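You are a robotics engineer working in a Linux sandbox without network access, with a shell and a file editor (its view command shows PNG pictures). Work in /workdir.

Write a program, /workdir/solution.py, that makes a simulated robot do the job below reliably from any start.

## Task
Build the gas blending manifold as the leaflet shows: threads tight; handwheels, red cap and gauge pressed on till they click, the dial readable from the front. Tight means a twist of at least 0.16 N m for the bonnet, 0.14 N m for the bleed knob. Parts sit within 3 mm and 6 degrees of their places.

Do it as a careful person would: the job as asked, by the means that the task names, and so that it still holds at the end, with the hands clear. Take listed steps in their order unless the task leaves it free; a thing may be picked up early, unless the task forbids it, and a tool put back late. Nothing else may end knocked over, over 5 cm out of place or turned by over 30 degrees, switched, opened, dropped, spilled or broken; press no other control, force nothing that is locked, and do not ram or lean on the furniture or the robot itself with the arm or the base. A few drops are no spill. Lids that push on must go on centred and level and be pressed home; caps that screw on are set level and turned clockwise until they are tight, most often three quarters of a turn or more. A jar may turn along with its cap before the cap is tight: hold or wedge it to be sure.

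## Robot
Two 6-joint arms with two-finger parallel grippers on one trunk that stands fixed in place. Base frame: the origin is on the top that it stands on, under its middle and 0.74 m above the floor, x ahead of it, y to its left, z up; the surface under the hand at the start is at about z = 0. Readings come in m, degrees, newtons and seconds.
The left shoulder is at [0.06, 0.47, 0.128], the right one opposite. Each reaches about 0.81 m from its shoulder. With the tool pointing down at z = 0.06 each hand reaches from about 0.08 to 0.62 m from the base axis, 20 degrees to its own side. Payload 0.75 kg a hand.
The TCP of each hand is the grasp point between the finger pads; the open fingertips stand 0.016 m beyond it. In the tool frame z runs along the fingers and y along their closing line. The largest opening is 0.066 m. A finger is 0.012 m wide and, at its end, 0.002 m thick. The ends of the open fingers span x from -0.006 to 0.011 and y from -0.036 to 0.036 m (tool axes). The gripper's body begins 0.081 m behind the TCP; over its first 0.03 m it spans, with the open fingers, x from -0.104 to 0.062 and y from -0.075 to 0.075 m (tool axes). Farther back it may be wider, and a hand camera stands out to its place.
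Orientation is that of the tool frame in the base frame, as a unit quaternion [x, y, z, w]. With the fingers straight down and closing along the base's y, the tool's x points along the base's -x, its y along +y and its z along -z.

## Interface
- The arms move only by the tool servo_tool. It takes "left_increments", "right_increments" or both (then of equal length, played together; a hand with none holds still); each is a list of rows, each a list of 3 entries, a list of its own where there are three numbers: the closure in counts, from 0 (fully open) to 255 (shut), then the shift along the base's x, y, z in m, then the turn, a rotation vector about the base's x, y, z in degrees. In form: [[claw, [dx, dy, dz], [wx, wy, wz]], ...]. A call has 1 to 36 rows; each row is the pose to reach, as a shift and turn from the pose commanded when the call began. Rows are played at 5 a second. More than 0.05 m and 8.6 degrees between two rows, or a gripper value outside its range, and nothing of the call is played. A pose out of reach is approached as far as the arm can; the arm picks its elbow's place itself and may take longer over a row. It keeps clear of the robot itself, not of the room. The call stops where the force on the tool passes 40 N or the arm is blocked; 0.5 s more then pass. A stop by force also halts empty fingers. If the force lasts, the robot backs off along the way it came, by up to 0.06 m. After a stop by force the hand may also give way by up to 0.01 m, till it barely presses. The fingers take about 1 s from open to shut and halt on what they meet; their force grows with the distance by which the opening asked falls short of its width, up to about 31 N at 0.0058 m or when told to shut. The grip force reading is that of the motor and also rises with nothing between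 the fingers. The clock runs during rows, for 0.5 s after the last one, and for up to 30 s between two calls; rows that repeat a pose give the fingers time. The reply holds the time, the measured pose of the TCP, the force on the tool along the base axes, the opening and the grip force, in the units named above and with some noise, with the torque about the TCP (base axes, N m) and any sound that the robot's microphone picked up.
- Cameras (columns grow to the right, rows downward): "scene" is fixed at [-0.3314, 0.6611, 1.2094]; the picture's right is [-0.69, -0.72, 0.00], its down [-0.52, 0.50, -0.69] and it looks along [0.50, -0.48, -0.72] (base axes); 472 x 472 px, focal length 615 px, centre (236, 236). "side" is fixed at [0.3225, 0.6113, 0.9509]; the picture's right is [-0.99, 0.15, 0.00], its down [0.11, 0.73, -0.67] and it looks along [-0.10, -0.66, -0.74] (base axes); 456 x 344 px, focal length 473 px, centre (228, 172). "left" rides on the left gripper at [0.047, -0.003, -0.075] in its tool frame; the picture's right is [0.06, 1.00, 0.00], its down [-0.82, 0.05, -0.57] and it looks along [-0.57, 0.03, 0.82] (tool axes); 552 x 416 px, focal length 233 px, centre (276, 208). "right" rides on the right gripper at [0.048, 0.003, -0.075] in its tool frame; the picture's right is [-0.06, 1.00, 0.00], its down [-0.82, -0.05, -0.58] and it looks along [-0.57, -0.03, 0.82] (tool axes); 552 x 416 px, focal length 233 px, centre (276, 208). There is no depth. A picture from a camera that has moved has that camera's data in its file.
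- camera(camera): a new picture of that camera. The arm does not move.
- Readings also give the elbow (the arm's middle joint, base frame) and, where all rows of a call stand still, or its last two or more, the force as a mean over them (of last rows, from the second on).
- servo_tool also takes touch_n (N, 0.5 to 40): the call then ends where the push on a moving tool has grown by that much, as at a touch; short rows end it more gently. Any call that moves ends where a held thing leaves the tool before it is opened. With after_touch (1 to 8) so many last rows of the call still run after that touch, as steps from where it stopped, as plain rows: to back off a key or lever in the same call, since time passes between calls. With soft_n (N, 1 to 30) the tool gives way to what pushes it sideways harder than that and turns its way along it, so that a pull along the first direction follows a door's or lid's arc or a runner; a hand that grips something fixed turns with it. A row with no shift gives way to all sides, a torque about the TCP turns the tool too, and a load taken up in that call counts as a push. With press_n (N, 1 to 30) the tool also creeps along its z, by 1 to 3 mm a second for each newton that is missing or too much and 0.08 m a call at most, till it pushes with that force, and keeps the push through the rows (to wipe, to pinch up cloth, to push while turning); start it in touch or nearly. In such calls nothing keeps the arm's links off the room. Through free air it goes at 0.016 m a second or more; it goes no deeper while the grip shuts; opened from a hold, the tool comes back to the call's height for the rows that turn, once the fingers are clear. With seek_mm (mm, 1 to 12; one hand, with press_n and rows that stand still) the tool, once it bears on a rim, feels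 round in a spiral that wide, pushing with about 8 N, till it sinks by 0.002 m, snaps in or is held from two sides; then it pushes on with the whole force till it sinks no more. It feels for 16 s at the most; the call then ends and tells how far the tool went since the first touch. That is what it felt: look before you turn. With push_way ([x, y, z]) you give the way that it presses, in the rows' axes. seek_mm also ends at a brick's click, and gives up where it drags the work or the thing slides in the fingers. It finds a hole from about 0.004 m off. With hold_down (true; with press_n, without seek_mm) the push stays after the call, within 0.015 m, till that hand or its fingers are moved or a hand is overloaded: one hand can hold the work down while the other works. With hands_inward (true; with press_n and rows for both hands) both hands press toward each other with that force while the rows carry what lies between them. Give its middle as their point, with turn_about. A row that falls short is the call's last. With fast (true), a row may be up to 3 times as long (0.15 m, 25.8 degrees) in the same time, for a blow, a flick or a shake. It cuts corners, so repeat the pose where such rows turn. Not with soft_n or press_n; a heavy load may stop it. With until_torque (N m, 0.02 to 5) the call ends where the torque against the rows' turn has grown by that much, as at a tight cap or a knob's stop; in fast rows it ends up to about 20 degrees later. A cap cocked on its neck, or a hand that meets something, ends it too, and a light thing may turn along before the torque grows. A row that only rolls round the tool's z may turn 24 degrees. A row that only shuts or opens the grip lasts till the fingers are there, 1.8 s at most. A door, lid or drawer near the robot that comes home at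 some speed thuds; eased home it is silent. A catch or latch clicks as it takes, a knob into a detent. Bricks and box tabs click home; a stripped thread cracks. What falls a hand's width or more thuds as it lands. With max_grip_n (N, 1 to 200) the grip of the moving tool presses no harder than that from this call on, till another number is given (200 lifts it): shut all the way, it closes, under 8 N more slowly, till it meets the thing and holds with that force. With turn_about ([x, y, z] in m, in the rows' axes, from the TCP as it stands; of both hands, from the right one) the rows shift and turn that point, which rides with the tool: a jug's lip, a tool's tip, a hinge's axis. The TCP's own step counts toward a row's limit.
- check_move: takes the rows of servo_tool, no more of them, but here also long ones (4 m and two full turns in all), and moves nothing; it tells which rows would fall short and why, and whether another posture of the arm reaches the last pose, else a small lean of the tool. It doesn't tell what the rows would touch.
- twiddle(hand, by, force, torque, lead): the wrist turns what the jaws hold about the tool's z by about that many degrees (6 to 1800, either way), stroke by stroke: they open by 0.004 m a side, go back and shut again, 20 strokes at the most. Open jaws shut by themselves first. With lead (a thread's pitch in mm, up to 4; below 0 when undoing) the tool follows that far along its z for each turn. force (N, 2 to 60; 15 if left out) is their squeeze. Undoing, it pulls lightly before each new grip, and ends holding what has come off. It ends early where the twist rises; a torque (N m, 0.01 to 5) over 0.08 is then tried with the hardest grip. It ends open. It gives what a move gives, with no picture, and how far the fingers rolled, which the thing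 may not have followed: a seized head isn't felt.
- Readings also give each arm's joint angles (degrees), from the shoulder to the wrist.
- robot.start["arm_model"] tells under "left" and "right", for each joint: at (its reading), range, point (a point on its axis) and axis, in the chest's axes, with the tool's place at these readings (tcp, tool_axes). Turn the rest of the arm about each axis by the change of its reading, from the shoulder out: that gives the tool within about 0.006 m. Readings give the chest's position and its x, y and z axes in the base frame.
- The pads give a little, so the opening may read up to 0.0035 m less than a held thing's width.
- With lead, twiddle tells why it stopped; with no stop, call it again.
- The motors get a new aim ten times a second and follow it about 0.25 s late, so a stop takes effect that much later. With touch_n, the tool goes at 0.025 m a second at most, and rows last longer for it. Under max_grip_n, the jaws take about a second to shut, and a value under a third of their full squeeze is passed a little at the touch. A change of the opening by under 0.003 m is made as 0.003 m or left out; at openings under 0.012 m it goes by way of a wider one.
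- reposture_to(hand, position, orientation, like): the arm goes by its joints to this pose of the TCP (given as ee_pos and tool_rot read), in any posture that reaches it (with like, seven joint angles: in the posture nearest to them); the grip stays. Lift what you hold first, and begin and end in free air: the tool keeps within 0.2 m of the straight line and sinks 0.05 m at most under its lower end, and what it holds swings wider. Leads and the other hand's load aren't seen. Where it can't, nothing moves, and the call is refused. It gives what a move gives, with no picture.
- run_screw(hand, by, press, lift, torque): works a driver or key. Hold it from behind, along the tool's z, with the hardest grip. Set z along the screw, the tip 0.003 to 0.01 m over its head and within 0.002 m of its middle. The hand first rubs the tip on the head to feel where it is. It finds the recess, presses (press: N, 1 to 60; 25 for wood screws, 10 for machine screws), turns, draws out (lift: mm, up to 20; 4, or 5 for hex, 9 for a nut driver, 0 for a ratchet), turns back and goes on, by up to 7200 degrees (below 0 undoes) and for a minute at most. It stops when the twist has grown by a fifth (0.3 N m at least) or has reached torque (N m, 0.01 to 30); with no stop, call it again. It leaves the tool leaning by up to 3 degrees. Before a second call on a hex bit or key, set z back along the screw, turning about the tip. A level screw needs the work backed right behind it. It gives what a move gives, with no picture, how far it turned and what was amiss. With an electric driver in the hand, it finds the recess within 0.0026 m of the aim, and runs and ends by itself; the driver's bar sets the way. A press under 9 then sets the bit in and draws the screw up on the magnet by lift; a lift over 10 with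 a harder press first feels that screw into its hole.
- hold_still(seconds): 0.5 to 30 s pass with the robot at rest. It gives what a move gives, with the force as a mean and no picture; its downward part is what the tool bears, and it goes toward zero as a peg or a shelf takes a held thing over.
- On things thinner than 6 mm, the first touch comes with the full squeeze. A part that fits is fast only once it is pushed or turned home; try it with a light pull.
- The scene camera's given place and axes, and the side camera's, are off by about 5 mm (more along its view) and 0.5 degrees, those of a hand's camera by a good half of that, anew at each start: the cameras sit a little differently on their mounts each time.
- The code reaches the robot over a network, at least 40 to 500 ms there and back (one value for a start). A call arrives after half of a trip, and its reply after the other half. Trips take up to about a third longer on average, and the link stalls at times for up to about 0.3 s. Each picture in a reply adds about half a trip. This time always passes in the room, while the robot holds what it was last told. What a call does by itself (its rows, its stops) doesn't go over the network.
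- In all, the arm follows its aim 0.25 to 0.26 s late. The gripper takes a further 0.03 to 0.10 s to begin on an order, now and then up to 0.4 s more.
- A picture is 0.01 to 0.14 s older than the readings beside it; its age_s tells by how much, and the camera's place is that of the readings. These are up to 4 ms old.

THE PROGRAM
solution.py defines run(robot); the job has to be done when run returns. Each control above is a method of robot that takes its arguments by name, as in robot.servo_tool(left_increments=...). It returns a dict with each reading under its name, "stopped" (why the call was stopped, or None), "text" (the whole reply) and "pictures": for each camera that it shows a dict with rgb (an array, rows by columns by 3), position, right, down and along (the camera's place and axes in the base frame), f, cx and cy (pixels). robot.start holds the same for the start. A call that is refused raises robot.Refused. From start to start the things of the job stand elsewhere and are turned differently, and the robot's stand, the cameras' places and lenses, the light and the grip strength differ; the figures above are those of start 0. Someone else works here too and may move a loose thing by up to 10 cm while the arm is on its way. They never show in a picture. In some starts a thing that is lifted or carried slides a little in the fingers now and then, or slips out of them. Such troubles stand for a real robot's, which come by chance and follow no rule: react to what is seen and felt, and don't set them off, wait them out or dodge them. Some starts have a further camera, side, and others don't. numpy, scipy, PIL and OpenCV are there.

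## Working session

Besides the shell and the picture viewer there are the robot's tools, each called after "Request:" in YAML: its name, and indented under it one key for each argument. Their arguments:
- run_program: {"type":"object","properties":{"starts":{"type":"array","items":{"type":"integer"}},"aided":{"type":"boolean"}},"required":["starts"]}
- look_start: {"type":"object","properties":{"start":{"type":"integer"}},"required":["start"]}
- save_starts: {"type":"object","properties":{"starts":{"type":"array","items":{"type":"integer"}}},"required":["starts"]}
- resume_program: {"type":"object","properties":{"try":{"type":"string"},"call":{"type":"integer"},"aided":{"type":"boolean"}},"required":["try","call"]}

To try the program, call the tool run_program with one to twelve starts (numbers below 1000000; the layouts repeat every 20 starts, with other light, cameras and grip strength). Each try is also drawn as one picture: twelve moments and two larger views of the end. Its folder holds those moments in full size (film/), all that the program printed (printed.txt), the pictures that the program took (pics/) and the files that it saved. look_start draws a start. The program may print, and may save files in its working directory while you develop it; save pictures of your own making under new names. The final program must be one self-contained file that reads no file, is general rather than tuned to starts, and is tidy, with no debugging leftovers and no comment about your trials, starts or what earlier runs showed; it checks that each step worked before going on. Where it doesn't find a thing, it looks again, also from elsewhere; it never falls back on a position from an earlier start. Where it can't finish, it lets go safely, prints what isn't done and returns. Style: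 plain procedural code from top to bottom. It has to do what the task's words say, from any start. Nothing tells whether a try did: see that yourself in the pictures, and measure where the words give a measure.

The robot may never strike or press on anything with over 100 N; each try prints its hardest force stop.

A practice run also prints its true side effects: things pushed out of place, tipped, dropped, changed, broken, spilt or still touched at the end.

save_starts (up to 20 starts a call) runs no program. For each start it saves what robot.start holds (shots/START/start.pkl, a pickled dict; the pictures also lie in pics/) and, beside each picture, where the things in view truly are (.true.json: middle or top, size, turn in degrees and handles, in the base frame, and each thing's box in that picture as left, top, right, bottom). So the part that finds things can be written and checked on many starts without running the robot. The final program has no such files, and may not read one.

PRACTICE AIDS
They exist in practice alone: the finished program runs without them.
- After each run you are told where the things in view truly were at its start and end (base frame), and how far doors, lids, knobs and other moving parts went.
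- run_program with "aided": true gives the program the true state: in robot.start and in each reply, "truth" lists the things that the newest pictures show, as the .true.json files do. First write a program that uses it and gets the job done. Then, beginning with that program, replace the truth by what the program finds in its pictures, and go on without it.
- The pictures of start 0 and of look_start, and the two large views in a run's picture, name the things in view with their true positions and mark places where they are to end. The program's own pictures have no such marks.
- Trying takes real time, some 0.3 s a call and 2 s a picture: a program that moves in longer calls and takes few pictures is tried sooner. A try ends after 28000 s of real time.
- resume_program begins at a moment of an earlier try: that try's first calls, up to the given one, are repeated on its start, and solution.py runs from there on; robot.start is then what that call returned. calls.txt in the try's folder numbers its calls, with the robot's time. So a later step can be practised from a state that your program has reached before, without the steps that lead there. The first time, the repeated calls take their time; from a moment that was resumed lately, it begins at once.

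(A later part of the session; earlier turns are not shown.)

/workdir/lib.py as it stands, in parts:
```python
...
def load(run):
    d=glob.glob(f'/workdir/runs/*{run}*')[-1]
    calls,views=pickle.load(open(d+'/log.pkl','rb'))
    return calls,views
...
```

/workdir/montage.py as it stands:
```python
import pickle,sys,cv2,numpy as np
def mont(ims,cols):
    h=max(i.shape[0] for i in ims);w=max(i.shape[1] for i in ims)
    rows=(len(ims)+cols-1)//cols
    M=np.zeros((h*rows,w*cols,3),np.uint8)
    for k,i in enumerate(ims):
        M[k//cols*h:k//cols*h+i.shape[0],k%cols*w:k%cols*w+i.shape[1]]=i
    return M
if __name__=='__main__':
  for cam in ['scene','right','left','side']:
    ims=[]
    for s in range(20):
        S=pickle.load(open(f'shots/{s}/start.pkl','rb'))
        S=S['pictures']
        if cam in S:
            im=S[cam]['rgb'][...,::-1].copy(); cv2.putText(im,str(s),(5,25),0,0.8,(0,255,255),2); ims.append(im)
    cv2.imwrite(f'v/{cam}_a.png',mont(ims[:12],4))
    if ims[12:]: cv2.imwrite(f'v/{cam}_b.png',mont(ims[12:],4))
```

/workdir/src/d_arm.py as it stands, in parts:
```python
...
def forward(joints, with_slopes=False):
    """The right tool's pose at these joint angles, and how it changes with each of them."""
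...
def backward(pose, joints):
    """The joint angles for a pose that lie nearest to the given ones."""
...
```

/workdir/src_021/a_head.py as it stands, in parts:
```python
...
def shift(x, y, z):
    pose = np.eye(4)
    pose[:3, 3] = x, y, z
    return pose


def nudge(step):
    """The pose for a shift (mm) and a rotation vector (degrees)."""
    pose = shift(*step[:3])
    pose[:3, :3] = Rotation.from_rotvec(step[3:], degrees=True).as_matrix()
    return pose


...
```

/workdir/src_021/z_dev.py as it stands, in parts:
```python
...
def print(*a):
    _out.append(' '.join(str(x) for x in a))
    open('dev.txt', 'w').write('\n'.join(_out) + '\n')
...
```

```bash
cd /workdir; grep -v "   down\|sight \|checkpoint\|closed" runs/023_start4/dev.txt | cut -c1-165; echo; sed -n '/===== cap/,/===== gauge/p' runs/023_start5/dev.txt | cut -c1-250
```

```text
[12 v5] ===== seat 48.0 t 24.5
[12 v5]   chose 0 yaw 68 lean 30 room 4.9
[14 v6]   fit seat 0.70/71 [ 0.01 -0.15 -0.   -0.   -0.01 -0.  ] 
[16 v7]   fit seat 0.78/71 [ 0.02 -0.02 -0.   -0.1  -0.   -0.  ] 
[19 v7] before close [-0.59 -0.55 -0.41  0.14 -0.15 -0.1 ]
[21 v8]   fit seat 0.58/59 [ 0.68 -0.   -0.01  0.   -0.    0.  ] 
[21 v8] in hand [ 1.19  0.    0.4  -0.    0.22  0.23] 67.32109211916585
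[22 v8]   chose 0 yaw 32 lean 30 room 3.0
[24 v9]   fit seat 0.66/59 [ 0.07 -0.   -0.17 -0.   -0.38  0.  ] 
[26 v10]   fit seat 0.64/59 [ 0.01 -0.   -0.   -0.   -0.12  0.  ] 
[35 v10] PASSED seat 0 [ 0.32  0.21 52.42]
[36 v11]   fit seat 0.39/59 [ 0.01 -0.    0.18  0.   -0.57 -0.  ] 
[40 v12]   fit seat 0.47/62 [-0.13  0.17 -0.01 -0.26 -0.37  0.  ] 
[40 v12] ===== stem 48.0 t 64.5
[40 v12]   chose 0 yaw 62 lean 30 room 7.3
[43 v13]   fit stem 0.78/78 [-0.02 -0.11 -0.01  0.01 -0.01  0.  ] 
[45 v14]   fit stem 0.81/76 [ 0.01 -0.11 -0.   -0.06 -0.02 -0.  ] 
[48 v14] before close [-0.19  0.34 -0.35  0.1   0.15  0.05]
[50 v15]   fit stem 0.73/53 [-0.46 -0.   -0.01 -0.   -0.   -0.  ] 
[50 v15] in hand [-0.68 -0.    0.55  0.   -0.07  0.03] 61.61021500769451
[51 v15]   chose 0 yaw 31 lean 30 room 7.6
[53 v16]   fit stem 0.83/53 [ 0.11 -0.    0.1   0.   -0.91  0.  ] 
[55 v17]   fit stem 0.85/53 [ 0.14 -0.   -0.12  0.   -0.35 -0.  ] 
[62 v17] PASSED stem 0 [ 0.45 -0.05 63.81]
[63 v18]   fit stem 0.84/52 [ 0.01 -0.   -0.06  0.    0.32 -0.  ] 
[66 v19]   fit stem 0.68/79 [-0.08  0.04 -0.12 -0.06 -0.15 -0.  ] 
[66 v19] ===== packing 48.0 t 99.8
[66 v19]   chose 0 yaw 57 lean 30 room 4.5
[68 v20]   fit packing 0.73/75 [-0.16 -0.1  -0.    0.02  0.   -0.  ] 
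[70 v21]   fit packing 0.69/71 [-0.   -0.06 -0.    0.02 -0.   -0.  ] 
[75 v21] before close [ 0.06 -0.69 -1.13  0.19  0.57 -0.36]
[77 v22]   fit packing 0.52/52 [-0.2  0.  -0.  -0.  -0.  -0. ] 
[77 v22] in hand [ 0.39  0.    1.13  0.   -0.09  0.11] 56.088813327709914
[78 v22]   chose 0 yaw 32 lean 30 room 7.3
[80 v23]   fit packing 0.81/52 [ 0.03 -0.    0.12 -0.   -0.77 -0.  ] 
[82 v24]   fit packing 0.75/52 [ 0.11 -0.   -0.41 -0.    1.53  0.  ] 
[88 v24] PASSED packing 0 [ 0.09 -0.46 89.69]
[89 v25]   fit packing 0.66/52 [ 0.03 -0.    0.11  0.    0.23 -0.  ] 
[95 v26]   fit packing 0.72/75 [-0.09 -0.06 -0.69  0.25 -0.22  0.  ] 
[95 v26] ===== bonnet 48.0 t 137.0
[95 v26]   chose 0 yaw 0 lean 0 room 17.7
[97 v27]   fit bonnet 0.75/82 [-0.03 -0.04 -0.   -0.01  0.02  0.  ] 
[99 v28]   fit bonnet 0.74/83 [-0.08  0.02 -0.01 -0.04  0.01 -0.  ] 
[102 v28] before close [-0.65  0.63  0.68  0.17  0.1  -0.02]
[104 v29]   fit bonnet 0.65/67 [ 0.26  0.   -0.   -0.    0.   -0.  ] 
[104 v29] in hand [ 0.19  0.   -1.49 -0.    0.12  0.13] -0.8181382417110683
[105 v29]   chose 0 yaw -223 lean 0 room 12.6
[107 v30]   fit bonnet 0.90/67 [ 0.1  -0.   -2.08  0.    1.32 -0.  ] 
[109 v31]   fit bonnet 0.88/67 [ 0.09 -0.   -0.19  0.    0.21  0.  ] 
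[123 v31] PASSED bonnet 0 [ 0.6   0.25 51.53]
[124 v32]   fit bonnet 0.73/67 [-0.17 -0.    0.03  0.    0.44 -0.  ] 
[125 v32]   turned 210 50.9 [-1.57  1.56 54.83] [-1.2, -0.6, 4.0] [-0.11, -0.1, 0.08] 25.2 
[129 v32]   turned 210 49.9 [-1.06  0.5  49.54] [-0.7, -1.0, 0.1] [0.24, -0.26, 0.05] 25.2 
[133 v32]   turned 210 49.0 [-1.17 -0.19 48.06] [-1.4, -2.3, -0.3] [0.04, -0.11, 0.11] 25.2 
[137 v32]   turned 210 48.1 [-0.91 -0.05 48.73] [-1.1, -1.8, -0.6] [0.18, -0.18, 0.01] 25.2 
[141 v32]   turned 209 47.5 [-1.44  0.5  47.41] [-1.5, -1.7, 0.3] [0.18, -0.27, 0.09] 25.2 
[145 v32]   turned 17 47.5 [-0.23 -1.68 47.64] [0.1, 0.1, 0.3] [-0.03, 0.01, -0.22] 25.2 stopped in row 4 (right hand): the torque grew by the amount asked; the comm
[146 v32]   tighten -73.1 [0.0, -0.04, -0.12] 
[147 v32]   tighten -73.0 [0.02, -0.02, 0.07] 
[148 v32]   tighten -72.7 [0.07, 0.04, 0.25] 
[149 v32]   tighten -71.9 [0.07, 0.06, 0.21] 
[150 v32]   tighten -70.6 [0.11, -0.01, 0.25] 
[151 v32]   tighten -69.6 [0.15, -0.11, 0.22] 
[152 v32]   tighten -68.6 [0.22, -0.13, 0.24] 
[153 v32]   tighten -67.3 [0.24, -0.15, 0.34] 
[156 v33]   fit bonnet 0.71/82 [ 0.    0.08 -0.18 -0.   -0.18  0.  ] 
[156 v33] ===== black wheel 48.0 t 271.3
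[156 v33]   chose 0 yaw 0 lean 0 room 6.7
[159 v34]   fit black wheel 0.61/93 [-0.07  0.08  0.   -0.02 -0.03  0.  ] 
[161 v35]   fit black wheel 0.64/92 [ 0.12  0.34  0.01 -0.01  0.03 -0.  ] 
[165 v35] before close [-0.48  0.59  0.   -0.15  0.18  0.38]
[167 v36]   fit black wheel 0.69/86 [ 0.15 -0.    0.    0.    0.    0.  ] 
[167 v36] in hand [ 0.38 -0.   -0.21 -0.   -0.18 -0.26] -0.4032896224898366
[168 v36]   chose 0 yaw 1 lean 0 room 12.1
[170 v37]   fit black wheel 0.68/87 [-0.28 -0.    0.33  0.    0.42  0.  ] 
[172 v38]   fit black wheel 0.69/87 [-0.18 -0.    0.16  0.    0.43  0.  ] 
[181 v38] PASSED black wheel 0 [ 0.28  0.64 84.06]
[182 v39]   fit black wheel 0.71/87 [-0.25 -0.    0.19  0.    0.55 -0.  ] 
[183 v39]   push 8 [-0.31  0.1  -0.06  0.04 -0.09  0.02] [0.12, 0.2, 10.75] 38.8 
[184 v39]   push 12 [-0.41  0.1  -0.06  0.04 -0.09  0.02] [1.45, 1.63, 12.74] 38.8 
[185 v39]   push 16 [-0.41  0.1  -0.16  0.04 -0.09  0.02] [0.95, 0.48, 15.4] 38.8 
[186 v39]   push 20 [-0.71 -0.2  -1.06 -0.08  0.02  0.02] [2.38, 2.43, 19.2] 38.8 heard: snap
[189 v40]   fit black wheel 0.58/93 [-0.15 -0.02  1.15  0.36 -0.24 -0.  ] 
[189 v40] ===== knob 102.0 t 318.1
[189 v40]   chose 0 yaw 58 lean 30 room 15.9
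[191 v41]   fit knob 0.78/151 [ 0.05  0.02 -0.   -0.13  0.01 -0.  ] 
[193 v42]   fit knob 0.76/147 [ 0.17  0.04  0.   -0.19  0.02 -0.  ] 
[197 v42] before close [-2.06 -2.04 -8.93 -0.26  0.05 -0.02]
[199 v43]   fit knob 0.69/121 [ 0.36 -0.   -0.01  0.   -0.01 -0.  ] 
[199 v43] in hand [ 3.64  0.    7.98  0.   -0.31  0.04] 57.17571493159181
[200 v43]   chose 22 yaw -13 lean 30 room 3.5
[202 v44]   fit knob 0.90/122 [-0.03 -0.   -0.07 -0.   -0.17  0.  ] 
[204 v45]   fit knob 0.83/123 [-0.14 -0.    0.15 -0.   -0.35  0.  ] 
[210 v45] PASSED knob 0 [ 0.58 -0.09 54.9 ]
[211 v46]   fit knob 0.84/123 [-0.11 -0.   -0.09 -0.    0.67  0.  ] 
[216 v47]   fit knob 0.89/153 [-0.09 -0.07  0.37  1.12  0.55 -0.  ] 
[218 v48]   fit knob 0.80/152 [-0.05  0.09 -0.12  0.59  0.47 -0.  ] 
[222 v48]   turned 90 54.3 [-0.8  -0.26 53.69] [-4.0, -3.2, 0.1] [0.23, -0.21, 0.07] 23.4 
[226 v48]   turned 90 54.0 [-1.39 -1.1  54.74] [-0.2, 1.1, 0.7] [0.01, 0.1, 0.06] 23.2 
[230 v48]   turned 90 53.7 [-1.63 -1.35 52.77] [0.3, 0.2, 0.9] [0.17, -0.11, 0.04] 23.4 
[234 v48]   turned 90 53.4 [-0.6   0.   54.99] [-0.9, -1.7, 0.1] [0.19, -0.11, 0.01] 23.2 
[238 v48]   turned 90 53.1 [-1.06 -0.65 52.77] [-3.7, -3.9, 0.6] [0.23, -0.04, 0.02] 23.4 
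[242 v48]   turned 90 52.8 [-1.11 -0.61 52.36] [-0.5, 0.5, 1.0] [0.14, 0.01, 0.04] 23.4 
[246 v48]   turned 90 52.5 [-1.33 -0.5  52.71] [-3.1, -3.7, -0.5] [0.22, -0.1, 0.06] 23.2 
[250 v48]   turned 89 52.2 [-1.78 -0.69 52.3 ] [3.5, 4.0, 0.3] [0.08, 0.08, 0.04] 23.2 
[254 v48]   turned 90 51.8 [-1.29 -0.93 52.93] [-0.3, -1.1, 0.3] [0.18, -0.06, 0.08] 23.2 
[258 v48]   turned 90 51.5 [-0.8  -0.01 51.19] [-0.8, -0.7, -1.2] [0.25, -0.15, 0.05] 23.4 
[262 v48]   turned 89 51.2 [-1.87 -1.01 52.09] [4.7, 4.5, 0.0] [-0.11, 0.23, 0.09] 23.2 
[266 v48]   turned 90 50.9 [-1.22 -0.28 50.51] [2.8, 3.0, -0.9] [0.12, 0.0, -0.01] 23.4 
[270 v48]   turned 90 50.6 [-2.93 -2.02 52.26] [-1.2, -1.1, 0.0] [0.01, 0.18, 0.04] 23.2 
[274 v48]   turned 90 50.3 [-1.93 -0.55 49.9 ] [-3.0, -3.5, -0.1] [0.3, -0.1, 0.03] 23.4 
[278 v48]   turned 90 50.0 [-1.77 -0.27 49.2 ] [-1.2, -0.7, -0.6] [0.23, -0.13, 0.05] 23.4 
[282 v48]   turned 89 49.7 [-2.16 -1.08 49.38] [-3.7, -2.1, -0.1] [0.23, -0.14, 0.07] 23.6 
[286 v48]   turned 91 49.3 [-3.24 -2.17 49.65] [-1.0, -2.1, -0.8] [0.1, 0.2, 0.03] 23.2 
[290 v48]   turned 90 49.0 [-1.15 -0.02 49.46] [2.3, 1.8, -0.4] [0.17, 0.01, 0.07] 23.2 
[294 v48]   turned 90 48.7 [-2.63 -1.53 48.57] [-4.2, -5.7, 0.9] [0.21, -0.09, 0.06] 23.4 
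[298 v48]   turned 89 48.4 [-2.12 -0.89 48.28] [-2.3, -2.6, -2.0] [0.27, -0.14, 0.08] 23.4 
[302 v48]   turned 90 48.1 [-2.17 -0.87 49.18] [-1.9, -2.2, 0.0] [0.24, -0.07, 0.08] 23.2 
[306 v48]   turned 90 47.8 [-2.49 -1.09 48.21] [-1.3, -0.8, -1.1] [0.18, -0.16, 0.08] 23.2 
[310 v48]   turned 90 47.5 [-2.28 -1.04 46.48] [-2.2, -2.8, 0.2] [0.18, -0.06, 0.05] 23.6 
[314 v48]   turned 89 47.2 [-1.6  -0.48 48.67] [-0.4, -0.4, -0.1] [0.17, -0.07, 0.07] 23.2 
[318 v48]   turned 20 47.1 [-0.44 -2.11 46.29] [-1.6, -1.3, 0.2] [0.14, -0.06, -0.13] 23.4 stopped in row 4 (right hand): the torque grew by the amount asked; the co
[319 v48]   tighten -64.3 [0.17, -0.07, 0.01] 
[320 v48]   tighten -64.1 [0.18, -0.08, 0.14] 
[321 v48]   tighten -63.4 [-0.11, 0.21, 0.2] 
[322 v48]   tighten -62.6 [-0.08, 0.19, 0.21] 
[323 v48]   tighten -61.2 [-0.09, 0.21, 0.22] 
[324 v48]   tighten -59.9 [-0.05, 0.14, 0.26] 
[325 v48]   tighten -59.0 [-0.25, 0.04, 0.34] 
[328 v49]   fit knob 0.88/152 [ 0.01 -0.04  0.12  0.87  0.29 -0.  ] 
[328 v49] ===== cap 143.0 t 633.4
[328 v49]   chose 0 yaw 54 lean 30 room 24.2
[331 v50]   fit cap 0.78/70 [ 0.    0.   -0.   -0.   -0.09  0.  ] 
[333 v51]   fit cap 0.79/72 [-0.01 -0.04 -0.01 -0.   -0.02 -0.  ] 
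[338 v51] before close [ 0.45 -0.73 -0.51  0.27 -0.65  0.09]
[340 v52] in hand [-1.24 -0.   -0.65 -0.    1.08  0.  ] 53.47178949906666
[341 v52]   chose 8 yaw 17 lean 31 room 6.3
[349 v54] BLOCKED cap [-0.07  0.21 65.39] aim [0. 0.]
[356 v54] BLOCKED cap [ 1.31  0.09 62.47] aim [ 0.8 -0.2]
[362 v54] PASSED cap 2 [-0.26  0.27 52.12]
[364 v55]   push 8 [-0.95 -0.79 -1.43  0.93  1.2  -1.12] [6.14, 6.71, 5.63] 15.4 heard: snap
[367 v56]   fit cap 0.75/71 [ 0.14  0.02 -0.53  0.27 -0.77  0.  ] 
[367 v56] ===== gauge -139.0 t 683.9
[367 v56]   chose 0 yaw -269 lean 0 room 39.1
[370 v57]   fit gauge 0.89/292 [-0.03  0.01 -0.    0.16 -0.09  0.  ] 0
[372 v58]   fit gauge 0.86/289 [-0.01 -0.01 -0.04 -0.14 -0.13 -0.  ] 0
[376 v58] before close [ 0.48 -1.38 -0.01  0.51 -0.06 -0.02]
[378 v59]   fit gauge 0.74/288 [ 0.24 -0.   -0.    0.    0.01 -0.  ] -90
[378 v59] in hand [ 1.18  0.01  0.14 -0.    0.29  0.27] 89.73199444354123
[379 v59]   chose 45 yaw -268 lean 0 room 24.5
[381 v60]   fit gauge 0.70/288 [ 0.01 -0.    0.04  0.    0.26 -0.  ] -90
[383 v61]   fit gauge 0.67/288 [ 0.03 -0.   -0.07  0.    0.01 -0.  ] -90
[391 v61] PASSED gauge 0 [-0.4   0.23 52.37]
[392 v62]   fit gauge 0.63/288 [-0.03 -0.   -0.05  0.    0.12 -0.  ] -90
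[393 v62]   push 8 [-0.03  0.03 -0.19 -0.05 -0.05  0.03] [0.99, -1.07, 10.99] 48.4 
[394 v62]   push 12 [-0.13  0.03 -0.19 -0.13 -0.14 -0.29] [2.6, -0.81, 12.62] 48.4 
[395 v62]   push 16 [-0.23  0.03 -0.29 -0.05 -0.21  0.03] [1.81, 0.26, 15.56] 48.4 
[396 v62]   push 20 [-0.43  0.03 -0.39  0.03 -0.46 -0.13] [3.58, 0.24, 18.75] 48.4 
[397 v62]   push 24 [-0.73 -0.57 -1.39 -0.13 -0.46 -0.13] [4.75, 0.11, 21.58] 48.4 heard: snap
[400 v63]   fit gauge 0.76/292 [ 0.   -0.04 -0.02  0.37 -0.21  0.  ] -1
[402 v64] END 734.9 [] blocked 2

[324 v49] ===== cap 143.0 t 576.5
[324 v49]   chose 0 yaw 53 lean 30 room 24.7
[327 v50] sight valve mat 0.62/347 [ 0.15  0.31 -0.54  0.25 -0.11 -0.04]
[327 v50]   fit cap 0.00/70 [-0.   -0.01 -0.   -0.    0.    0.  ] 
Trying again: the cap is not where it was.
[330 v51]   chose 45 yaw 53 lean 15 room 107.4
[332 v52]   hits [(0.95, [413.0, 94.0], 0), (0.95, [413.0, 94.0], 0), (0.95, [413.0, 94.0], 0), (0.95, [413.0, 96.0], 93), (0.94, [413.0, 96.0], 93), (0.94, [413.0, 95.0], 93)]
[332 v52]   chose 90 yaw 58 lean 30 room 40.0
[334 v53]   close [(0.89, [413.0, 94.0], 0), (0.86, [412.0, 94.0], 0), (0.84, [413.0, 95.0], 93), (0.83, [413.0, 95.0], 93), (0.6, [412.0, 93.0], 93), (0.6, [412.0, 93.0], 93)]
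[334 v53]   chose 0 yaw 58 lean 30 room 5.6
[337 v54] sight valve mat 0.84/209 [-0.22 -0.26 -0.36  0.12 -0.04 -0.  ]
[337 v54]   fit cap 0.80/72 [-0.05  0.03 -0.    0.01 -0.11 -0.  ] 
[339 v55] sight valve mat 0.86/205 [-0.12 -0.12 -0.16  0.22 -0.05  0.08]
[339 v55]   fit cap 0.91/72 [-0.11 -0.07 -0.    0.01 -0.01  0.  ] 
[343 v55] before close [-0.35 -1.06 -2.49  0.19  0.01 -0.22]
[344] t=610.4 closed pos [409.77  89.19  31.51] F [-3.87, -5.95, -0.2] M [-0.08, 0.09, 0.01] w 13.2 26.1 
[345 v56] in hand [ 0.94  0.    2.07 -0.    0.16  0.22] 57.765906793766646
[346 v56]   chose 8 yaw 14 lean 30 room 5.8
[348 v57] sight block 0.67/235 [-1.35  0.91  0.69  0.11 -0.08  0.2 ]
[350 v58] sight block 0.71/200 [-0.    0.1   0.39  0.29  0.12 -0.02]
[351 v58]   down [-0.68 -0.07 70.39] [-0.1, -0.9, 2.9] 
[352 v58]   down [ 0.1   0.22 67.59] [0.3, 0.6, 4.0] 
[353 v58]   down [-0.09 -0.75 65.08] [-0.7, 3.0, 3.3] 
[354 v58]   down [-0.13 -0.31 61.55] [0.5, 0.3, 3.1] 
[355 v58]   down [ 0.25  0.41 59.36] [0.6, 1.1, 4.1] 
[356 v58]   down [ 0.26  0.62 56.84] [-0.8, 1.4, 3.7] 
[357 v58]   down [-0.22  0.09 54.23] [0.6, 1.0, 3.6] 
[358 v58]   down [-0.04  0.52 52.62] [0.2, 0.6, 5.2] 
[359 v58]   down [ 0.22  0.5  52.45] [-1.0, 1.2, 8.6] 
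[359 v58] PASSED cap 0 [ 0.22  0.5  52.45]
[361 v59]   push 8 [-0.47 -0.3  -1.02  0.71  1.26 -0.78] [5.58, 6.45, 5.9] 15.4 heard: snap
[364 v60] sight block 0.65/283 [-0.8   0.08  0.81  0.22 -0.05  0.47]
[364 v60]   fit cap 0.82/71 [-0.06 -0.07 -0.2   0.42 -0.45 -0.  ] 
checkpoint cap143 call 364
[364 v60] ===== gauge -139.0 t 633.1
```

View /workdir/runs/023_start5/film.png

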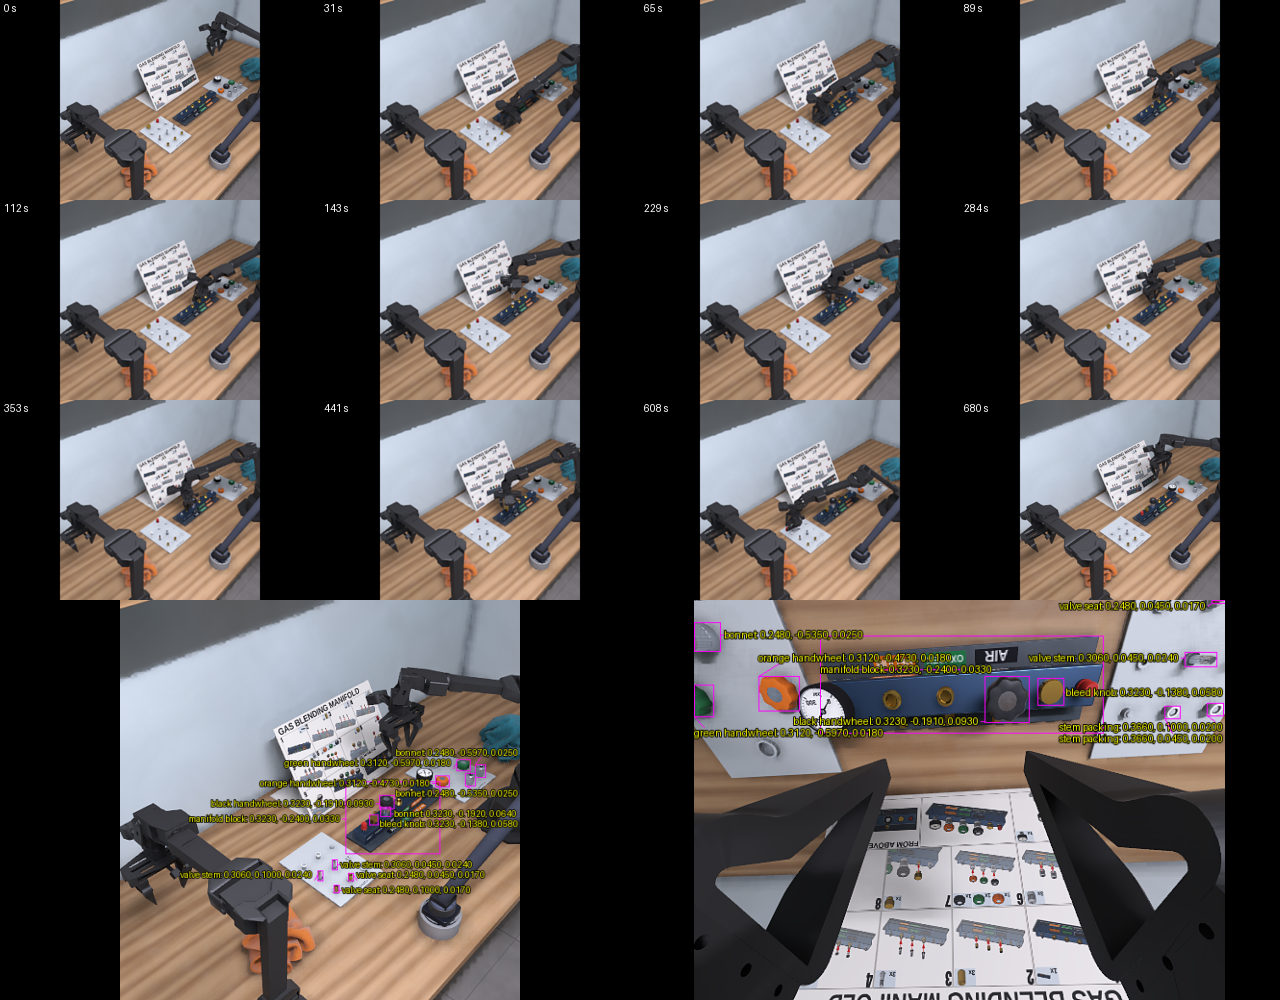

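```bash
cd /workdir && cat > t33.py <<'E'
from lib import *
def dumpcalls(run,a,b):
    calls,views=load(run); t=None
    for i in range(a-1,b):
        n,k,r=calls[i]
        if n=='camera': print(i+1,'camera'); continue
        rows=k.get('right_increments',[])
        print(i+1,len(rows),'t',r['t'],'last',np.array(rows[-1][1])*1000,np.array(rows[-1][2]),'ee',np.array(r['right_ee_pos'])*1000,'F',r['right_contact_force'],' | '.join(l for l in r['text'].split('\n') if not l.startswith(('t:','left','right_','chest','right joints'))))
if __name__=='__main__': dumpcalls(sys.argv[1],int(sys.argv[2]),int(sys.argv[3]))
E
python t33.py 023_start4 189 200; python t33.py 023_start4 222 231;  python t33.py 023_start5 335 345; python t33.py 023_start4 341 364
```

```text
189 camera
190 16 t 322.9 last [ 60.95 279.68 -60.84] [ 14.62 -25.36  55.52] ee [409.9  74.5  72.7] F [-6.9, -10.5, -2.1] 
191 camera
192 3 t 324.8 last [ -2.52   2.14 -38.78] [-0.26 -0.05  0.34] ee [409.1  77.8  42.7] F [1.0, 1.0, 3.5] 
193 camera
194 1 t 326.4 last [ 2.75 -2.03 -2.73] [-0.1  -0.15  0.12] ee [410.4  77.1  39.4] F [0.4, 0.7, 2.7] 
195 1 t 327.4 last [-3.08  1.82 -2.77] [-0.01  0.07 -0.1 ] ee [409.1  77.1  36.5] F [0.1, -0.1, 2.9] 
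196 1 t 328.6 last [3.45 2.17 3.32] [ 0.69 -0.46  0.01] ee [410.5  79.9  35.7] F [-2.2, -3.0, 0.6] 
197 1 t 329.7 last [-0.72 -3.35  7.61] [ 0.48 -0.5   0.16] ee [407.2  75.5  25.7] F [8.7, 14.5, -2.8] 
198 4 t 331.7 last [-1.92  0.25 -8.74] [-0.58  0.5  -0.09] ee [407.2  75.1  26.7] F [1.7, 2.6, 0.4] 
199 camera
200 12 t 335.5 last [  0.76  -1.36 117.91] [-0.02 -0.11 -0.56] ee [409.6  77.1 139. ] F [4.3, 6.0, 0.2] 
222 14 t 373.2 last [ 0.76  0.21 -1.58] [  2.56  -2.18 -90.2 ] ee [ 342.7 -148.7   81.8] F [-4.0, -3.2, 0.1] 
223 4 t 375.0 last [1.44 0.69 2.  ] [-0.13 -0.08  0.62] ee [ 342.1 -149.4   82.7] F [-4.2, -3.6, -2.4] 
224 9 t 377.7 last [-0.63  0.18  0.64] [-2.59  2.03 89.5 ] ee [ 343.2 -148.5   83.1] F [3.1, 2.7, -1.1] 
225 4 t 379.5 last [0. 0. 0.] [0. 0. 0.] ee [ 342.6 -149.4   83.1] F [-0.1, -0.1, 0.6] 
226 14 t 384.4 last [-0.93 -1.29 -1.91] [  2.04  -2.26 -90.12] ee [ 342.2 -149.3   82.9] F [-0.2, 1.1, 0.7] 
227 4 t 386.3 last [-0.08  0.5   1.69] [-0.15 -0.36  0.8 ] ee [ 342.4 -150.8   83.7] F [-3.3, -5.3, -2.0] 
228 9 t 389.0 last [-0.11  0.78 -0.75] [-2.15  2.4  89.35] ee [ 342.8 -148.3   80.8] F [2.8, 2.2, -1.3] 
229 4 t 391.0 last [0. 0. 0.] [0. 0. 0.] ee [ 342.4 -149.7   81.1] F [2.5, 1.7, 0.1] 
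230 14 t 395.4 last [-0.74 -1.79 -1.63] [  2.35  -1.99 -90.36] ee [ 341.9 -149.7   80.9] F [0.3, 0.2, 0.9] 
231 4 t 397.2 last [-0.17  0.39  1.7 ] [ 0.03 -0.19  0.01] ee [ 340.9 -150.8   81.1] F [0.0, -1.0, -3.3] 
335 6 t 600.4 last [-0.52  0.17 42.49] [-0.12 -0.04  0.27] ee [392.   70.3 126.6] F [1.2, 3.7, -1.3] 
336 8 t 602.7 last [ 13.63  21.85 -53.61] [ 0.1   0.18 -0.19] ee [403.5  90.3  75.8] F [2.9, 4.2, 0.6] 
337 camera
338 4 t 604.5 last [  2.4   -1.41 -43.76] [-0.72  0.19 -0.38] ee [406.3  91.9  44.8] F [2.0, 1.7, 3.4] 
339 camera
340 1 t 605.8 last [-2.89  2.56 11.03] [ 1.06 -0.55  0.16] ee [404.6  91.4  39.8] F [4.7, 6.7, -0.5] 
341 1 t 606.6 last [  2.04  -3.24 -17.41] [-1.05  0.6   0.02] ee [404.9  92.3  38.9] F [0.1, 2.6, 3.7] 
342 1 t 607.5 last [ 1.2   0.94 12.15] [ 1.12 -0.73  0.01] ee [405.   91.6  36.4] F [6.4, 10.0, -0.3] 
343 1 t 608.5 last [ -0.8   -1.92 -16.33] [-0.97  0.66  0.01] ee [405.2  90.2  30.2] F [-4.3, -7.3, 0.6] 
344 4 t 610.4 last [-0.12  2.36  7.58] [ 0.69 -0.25 -0.02] ee [405.2  90.3  30.6] F [-2.7, -6.0, 0.9] 
345 camera
341 12 t 654.0 last [  1.92  -0.39 118.44] [ 0.2  -0.48 -0.54] ee [414.   10.4 143.7] F [5.3, 6.1, 0.9] 
342 11 t 657.1 last [ -75.61 -116.59  -12.4 ] [  1.83  -0.7  -37.01] ee [ 334.5 -109.4  141.5] F [-2.3, -5.2, -2.4] 
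343 camera
344 5 t 659.5 last [  3.42   1.03 -44.98] [-0.93  1.24 -0.15] ee [ 339.9 -105.5  101.7] F [0.0, -1.3, 2.0] 
345 camera
346 1 t 661.0 last [-3.37  0.9   6.94] [ 0.97 -0.61  0.34] ee [ 339.6 -106.1   99.7] F [4.5, 8.1, -1.7] 
347 1 t 662.2 last [ -0.79  -0.65 -11.61] [-1.12  0.65  0.1 ] ee [ 337.6 -107.9   94.9] F [0.7, 0.4, 1.3] 
348 1 t 663.2 last [2.08 4.59 0.62] [ 0.61 -0.46  0.13] ee [ 337.1 -107.1   94.2] F [-3.9, -5.9, 0.4] 
349 1 t 664.3 last [ 2.16 -1.17 -1.34] [ 0.11  0.09 -0.16] ee [ 337.9 -106.3   93.5] F [-2.6, -4.8, 0.4] 
350 2 t 665.5 last [ 0.69 -0.9   5.19] [-0.15 -0.06  0.2 ] ee [ 339.6 -105.2   97.2] F [-2.5, -5.9, -1.0] 
351 1 t 666.7 last [-3.78 -1.7   1.92] [ 0.55 -0.25  0.09] ee [ 338.9 -105.7   96.3] F [4.2, 8.2, -0.2] 
352 1 t 667.7 last [  1.46  -2.16 -10.95] [-1.14  0.62 -0.29] ee [ 339.3 -106.5   94.6] F [0.5, 2.1, 2.9] 
353 1 t 668.8 last [-2.07  1.3  -1.96] [ 0.19 -0.06  0.49] ee [ 338.6 -107.5   92.8] F [0.9, 0.1, 3.1] 
354 1 t 669.8 last [2.13 4.39 2.58] [ 0.7  -0.35 -0.24] ee [ 338.5 -106.7   91.4] F [-4.8, -8.0, 4.2] 
355 1 t 670.8 last [-0.28 -5.24 -6.43] [-0.63  0.32 -0.26] ee [ 339.  -106.1   91. ] F [-3.1, -1.8, 5.6] 
356 1 t 671.8 last [-2.02  1.23 -1.14] [ 0.1  -0.15  0.31] ee [ 339.  -106.    90.6] F [-1.0, -2.2, 9.6] 
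357 2 t 673.0 last [-1.5  -0.86 14.17] [ 0.87 -0.61 -0.14] ee [ 337.3 -106.7   91.2] F [4.4, 8.5, -3.7] 
358 1 t 674.0 last [ -0.55   0.11 -13.24] [-0.95  0.57  0.23] ee [ 337.1 -106.8   89. ] F [1.1, 0.6, 2.3] 
359 1 t 675.1 last [-0.14  0.05 -2.31] [ 0.   -0.07 -0.23] ee [ 337.1 -106.5   85.9] F [1.1, -0.9, 3.4] 
360 1 t 676.1 last [-0.13 -0.   -2.9 ] [-0.09 -0.01  0.06] ee [ 337.2 -106.2   83.4] F [0.8, 1.6, 3.2] 
361 1 t 677.1 last [-0.17 -0.19 -2.5 ] [0.07 0.02 0.03] ee [ 337.3 -106.    81.1] F [1.8, 1.0, 4.1] 
362 1 t 678.1 last [-0.21 -0.21 -2.37] [0.   0.01 0.01] ee [ 337.3 -106.    80.3] F [-0.4, 1.5, 7.3] 
363 camera
364 3 t 680.1 last [-5.42 -3.25 -4.9 ] [ 0.27  2.29 -1.67] ee [ 336.3 -106.9   78.9] F [6.3, 6.8, 5.9] heard: snap
```

```bash
cd /workdir && cat > t34.py <<'E'
from lib import *
K=np.radians([43,285,227,10,37,10])
def ee(r):
    p=shift(*1000*np.array(r['right_ee_pos'])); p[:3,:3]=Rotation.from_quat(r['right_tool_rot']).as_matrix(); return p
def J(r): return backward(ee(r),np.delete(r['right_joint angles'],2))
def tau(r):
    _,S=forward(J(r),True); w=np.r_[np.array(r['right_contact_force'])*1e-3*np.degrees(1),r['right_moment']]
    return S.T@w
def tr(run,a,b):
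    calls,views=load(run); prev=None
    for i in range(a-1,b):
        n,k,r=calls[i]
        if n=='camera': continue
        q=J(r); rows=k['right_increments']
        if prev is not None:
            T=forward(prev); last=rows[-1]
            G=shift(*T[:3,3])@nudge(np.r_[np.array(last[1])*1000,last[2]])@shift(*-T[:3,3])@T
            dc=backward(G,prev)-prev
            print(i+1,len(rows),'dcmd',dc[[0,1,2,4]],'dq',(q-prev)[[0,1,2,4]],'strain',(-tau(r)/K)[[0,1,2,4]],'dstrain-implied dcmd',(q-prev+(-tau(r)+pt)/K)[[0,1,2,4]])
        prev=q; pt=tau(r)
if __name__=='__main__': tr(sys.argv[1],int(sys.argv[2]),int(sys.argv[3]))
E
python t34.py 023_start4 188 200; echo; python t34.py 023_start5 335 345; echo; python t34.py 023_start4 342 362
```

```text
190 16 dcmd [ 14.02  36.19 -42.44 -23.77] dq [ 13.45  36.41 -42.31 -23.35] strain [-0.18 -0.37 -0.86 -3.41] dstrain-implied dcmd [ 13.05  36.08 -43.2  -27.  ]
192 3 dcmd [ 0.34  2.4   2.99 -5.18] dq [ 0.2   1.73  2.82 -5.23] strain [0.28 0.45 0.39 0.64] dstrain-implied dcmd [ 0.66  2.55  4.07 -1.18]
194 1 dcmd [-0.32  0.12  0.32 -0.44] dq [-0.08  0.31  0.03 -0.23] strain [-0.04  0.33  0.27  0.37] dstrain-implied dcmd [-0.4   0.2  -0.08 -0.5 ]
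195 1 dcmd [ 0.37  0.19  0.18 -0.31] dq [ 0.09 -0.03  0.66 -0.69] strain [0.15 0.35 0.25 0.23] dstrain-implied dcmd [ 0.27 -0.02  0.63 -0.83]
196 1 dcmd [-0.18  0.17 -0.7  -0.3 ] dq [ 0.07  0.47 -0.55 -0.48] strain [-0.26  0.01 -0.17 -0.89] dstrain-implied dcmd [-0.34  0.13 -0.97 -1.61]
197 1 dcmd [-0.1  -1.74  2.04 -0.98] dq [ 0.03 -0.11  1.88 -0.89] strain [-0.37 -0.05  0.8   3.94] dstrain-implied dcmd [-0.08 -0.16  2.85  3.95]
198 4 dcmd [ 0.16  0.92 -0.28  0.12] dq [ 0.01 -0.12  0.01  0.16] strain [0.03 0.1  0.23 0.82] dstrain-implied dcmd [ 0.42  0.03 -0.56 -2.96]
200 12 dcmd [ -0.01  -4.22 -14.9   19.09] dq [  0.01  -2.5  -17.12  20.02] strain [ 0.33 -0.03  0.26  1.71] dstrain-implied dcmd [  0.3   -2.64 -17.09  20.91]

336 8 dcmd [-0.03  8.91 -6.11 -2.79] dq [ 0.01  7.98 -4.9  -3.09] strain [0.22 0.13 0.33 1.46] dstrain-implied dcmd [ 1.    8.24 -4.68 -2.77]
338 4 dcmd [-0.15  2.79  2.95 -5.04] dq [ 0.05  1.97  2.39 -4.77] strain [0.71 0.45 0.43 0.86] dstrain-implied dcmd [ 0.55  2.29  2.49 -5.37]
340 1 dcmd [ 0.33 -1.31  0.75 -0.64] dq [ 0.07 -0.04  1.05 -0.96] strain [0.49 0.06 0.42 2.02] dstrain-implied dcmd [-0.15 -0.43  1.04  0.19]
341 1 dcmd [-0.34  1.54  0.05 -0.38] dq [ 0.02  0.11  0.06 -0.44] strain [-1.15  0.48  0.45  0.82] dstrain-implied dcmd [-1.62  0.53  0.08 -1.64]
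342 1 dcmd [-0.05 -1.28  0.54 -0.59] dq [-0.08 -0.03  0.57 -0.59] strain [0.21 0.14 0.64 2.83] dstrain-implied dcmd [ 1.27 -0.38  0.77  1.42]
343 1 dcmd [-0.05  1.36  0.2  -0.39] dq [-0.15  0.33  0.48 -0.49] strain [ 0.12 -0.06 -0.43 -1.95] dstrain-implied dcmd [-0.23  0.14 -0.59 -5.27]
344 4 dcmd [ 0.09 -0.47 -0.34  0.09] dq [ 0.01 -0.   -0.07  0.07] strain [ 0.73 -0.03 -0.34 -1.79] dstrain-implied dcmd [0.61 0.02 0.01 0.23]

344 5 dcmd [-0.66  4.5   2.65 -5.26] dq [-0.75  4.34  1.93 -5.18] strain [ 0.42  0.18  0.09 -0.2 ] dstrain-implied dcmd [-1.13  4.71  2.63 -3.63]
346 1 dcmd [ 0.49 -1.24  0.61 -0.34] dq [-0.03  0.1   0.23 -0.21] strain [-0.77 -0.12  0.55  2.25] dstrain-implied dcmd [-1.22 -0.21  0.7   2.24]
347 1 dcmd [ 0.02  1.36  0.19 -0.27] dq [ 0.2   0.01  1.07 -0.8 ] strain [0.12 0.14 0.19 0.39] dstrain-implied dcmd [ 1.09  0.28  0.7  -2.66]
348 1 dcmd [ 0.07  0.47 -0.58 -0.53] dq [ 0.    0.04  0.05 -0.29] strain [ 0.51 -0.04 -0.57 -2.18] dstrain-implied dcmd [ 0.38 -0.14 -0.71 -2.86]
349 1 dcmd [-0.4   0.12  0.1  -0.38] dq [-0.08  0.13  0.01 -0.4 ] strain [ 0.68 -0.03 -0.44 -1.74] dstrain-implied dcmd [0.09 0.15 0.15 0.04]
350 2 dcmd [-0.14 -0.54 -0.34  0.69] dq [-0.04  0.04 -0.83  0.82] strain [ 0.84 -0.1  -0.55 -1.64] dstrain-implied dcmd [ 0.12 -0.03 -0.95  0.92]
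351 1 dcmd [ 0.35 -0.97  1.13 -0.52] dq [0.05 0.02 0.12 0.04] strain [-0.85  0.01  0.67  2.25] dstrain-implied dcmd [-1.63  0.12  1.35  3.93]
352 1 dcmd [-0.3   1.37  0.05 -0.1 ] dq [-0.19 -0.12  0.62 -0.92] strain [-0.39  0.25  0.37  0.54] dstrain-implied dcmd [ 0.27  0.12  0.32 -2.63]
353 1 dcmd [ 0.26  0.02  0.44 -0.67] dq [ 0.09  0.06  0.3  -0.05] strain [ 0.58  0.25  0.26 -0.09] dstrain-implied dcmd [ 1.06  0.06  0.18 -0.67]
354 1 dcmd [ 0.06  0.33 -0.83 -0.08] dq [ 0.08  0.18  0.1  -0.32] strain [ 0.86  0.26 -0.47 -2.74] dstrain-implied dcmd [ 0.35  0.18 -0.63 -2.98]
355 1 dcmd [-0.28  0.15  1.01 -0.39] dq [ 0.03  0.08  0.07 -0.29] strain [-0.7   0.45  0.18 -0.62] dstrain-implied dcmd [-1.53  0.28  0.72  1.83]
356 1 dcmd [ 0.33  0.02  0.29 -0.34] dq [ 0.05  0.04  0.07 -0.1 ] strain [ 0.52  0.81  0.56 -0.51] dstrain-implied dcmd [1.27 0.4  0.45 0.01]
357 2 dcmd [ 0.23 -1.87 -0.07  0.95] dq [ 0.15 -0.25  0.18  0.21] strain [-1.18 -0.23  0.5   2.71] dstrain-implied dcmd [-1.56 -1.3   0.12  3.43]
358 1 dcmd [ 0.01  1.6   0.27 -0.75] dq [ 0.13  0.25  0.16 -0.11] strain [0.48 0.19 0.24 0.04] dstrain-implied dcmd [ 1.8   0.68 -0.1  -2.77]
359 1 dcmd [ 0.09  0.27  0.15 -0.18] dq [ 0.04  0.38  0.13 -0.31] strain [ 1.02  0.27  0.21 -0.41] dstrain-implied dcmd [ 0.58  0.45  0.1  -0.77]
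360 1 dcmd [ 0.03  0.29  0.21 -0.34] dq [-0.03  0.25  0.2  -0.48] strain [-0.03  0.27  0.37  0.34] dstrain-implied dcmd [-1.08  0.25  0.36  0.28]
361 1 dcmd [-0.02  0.17  0.3  -0.47] dq [ 0.    0.26  0.13 -0.31] strain [0.66 0.36 0.45 0.27] dstrain-implied dcmd [ 0.69  0.35  0.21 -0.38]
362 1 dcmd [ 0.01  0.19  0.25 -0.35] dq [ 0.03 -0.02  0.31 -0.44] strain [-0.6   0.64  0.66  0.53] dstrain-implied dcmd [-1.23  0.26  0.52 -0.19]
```

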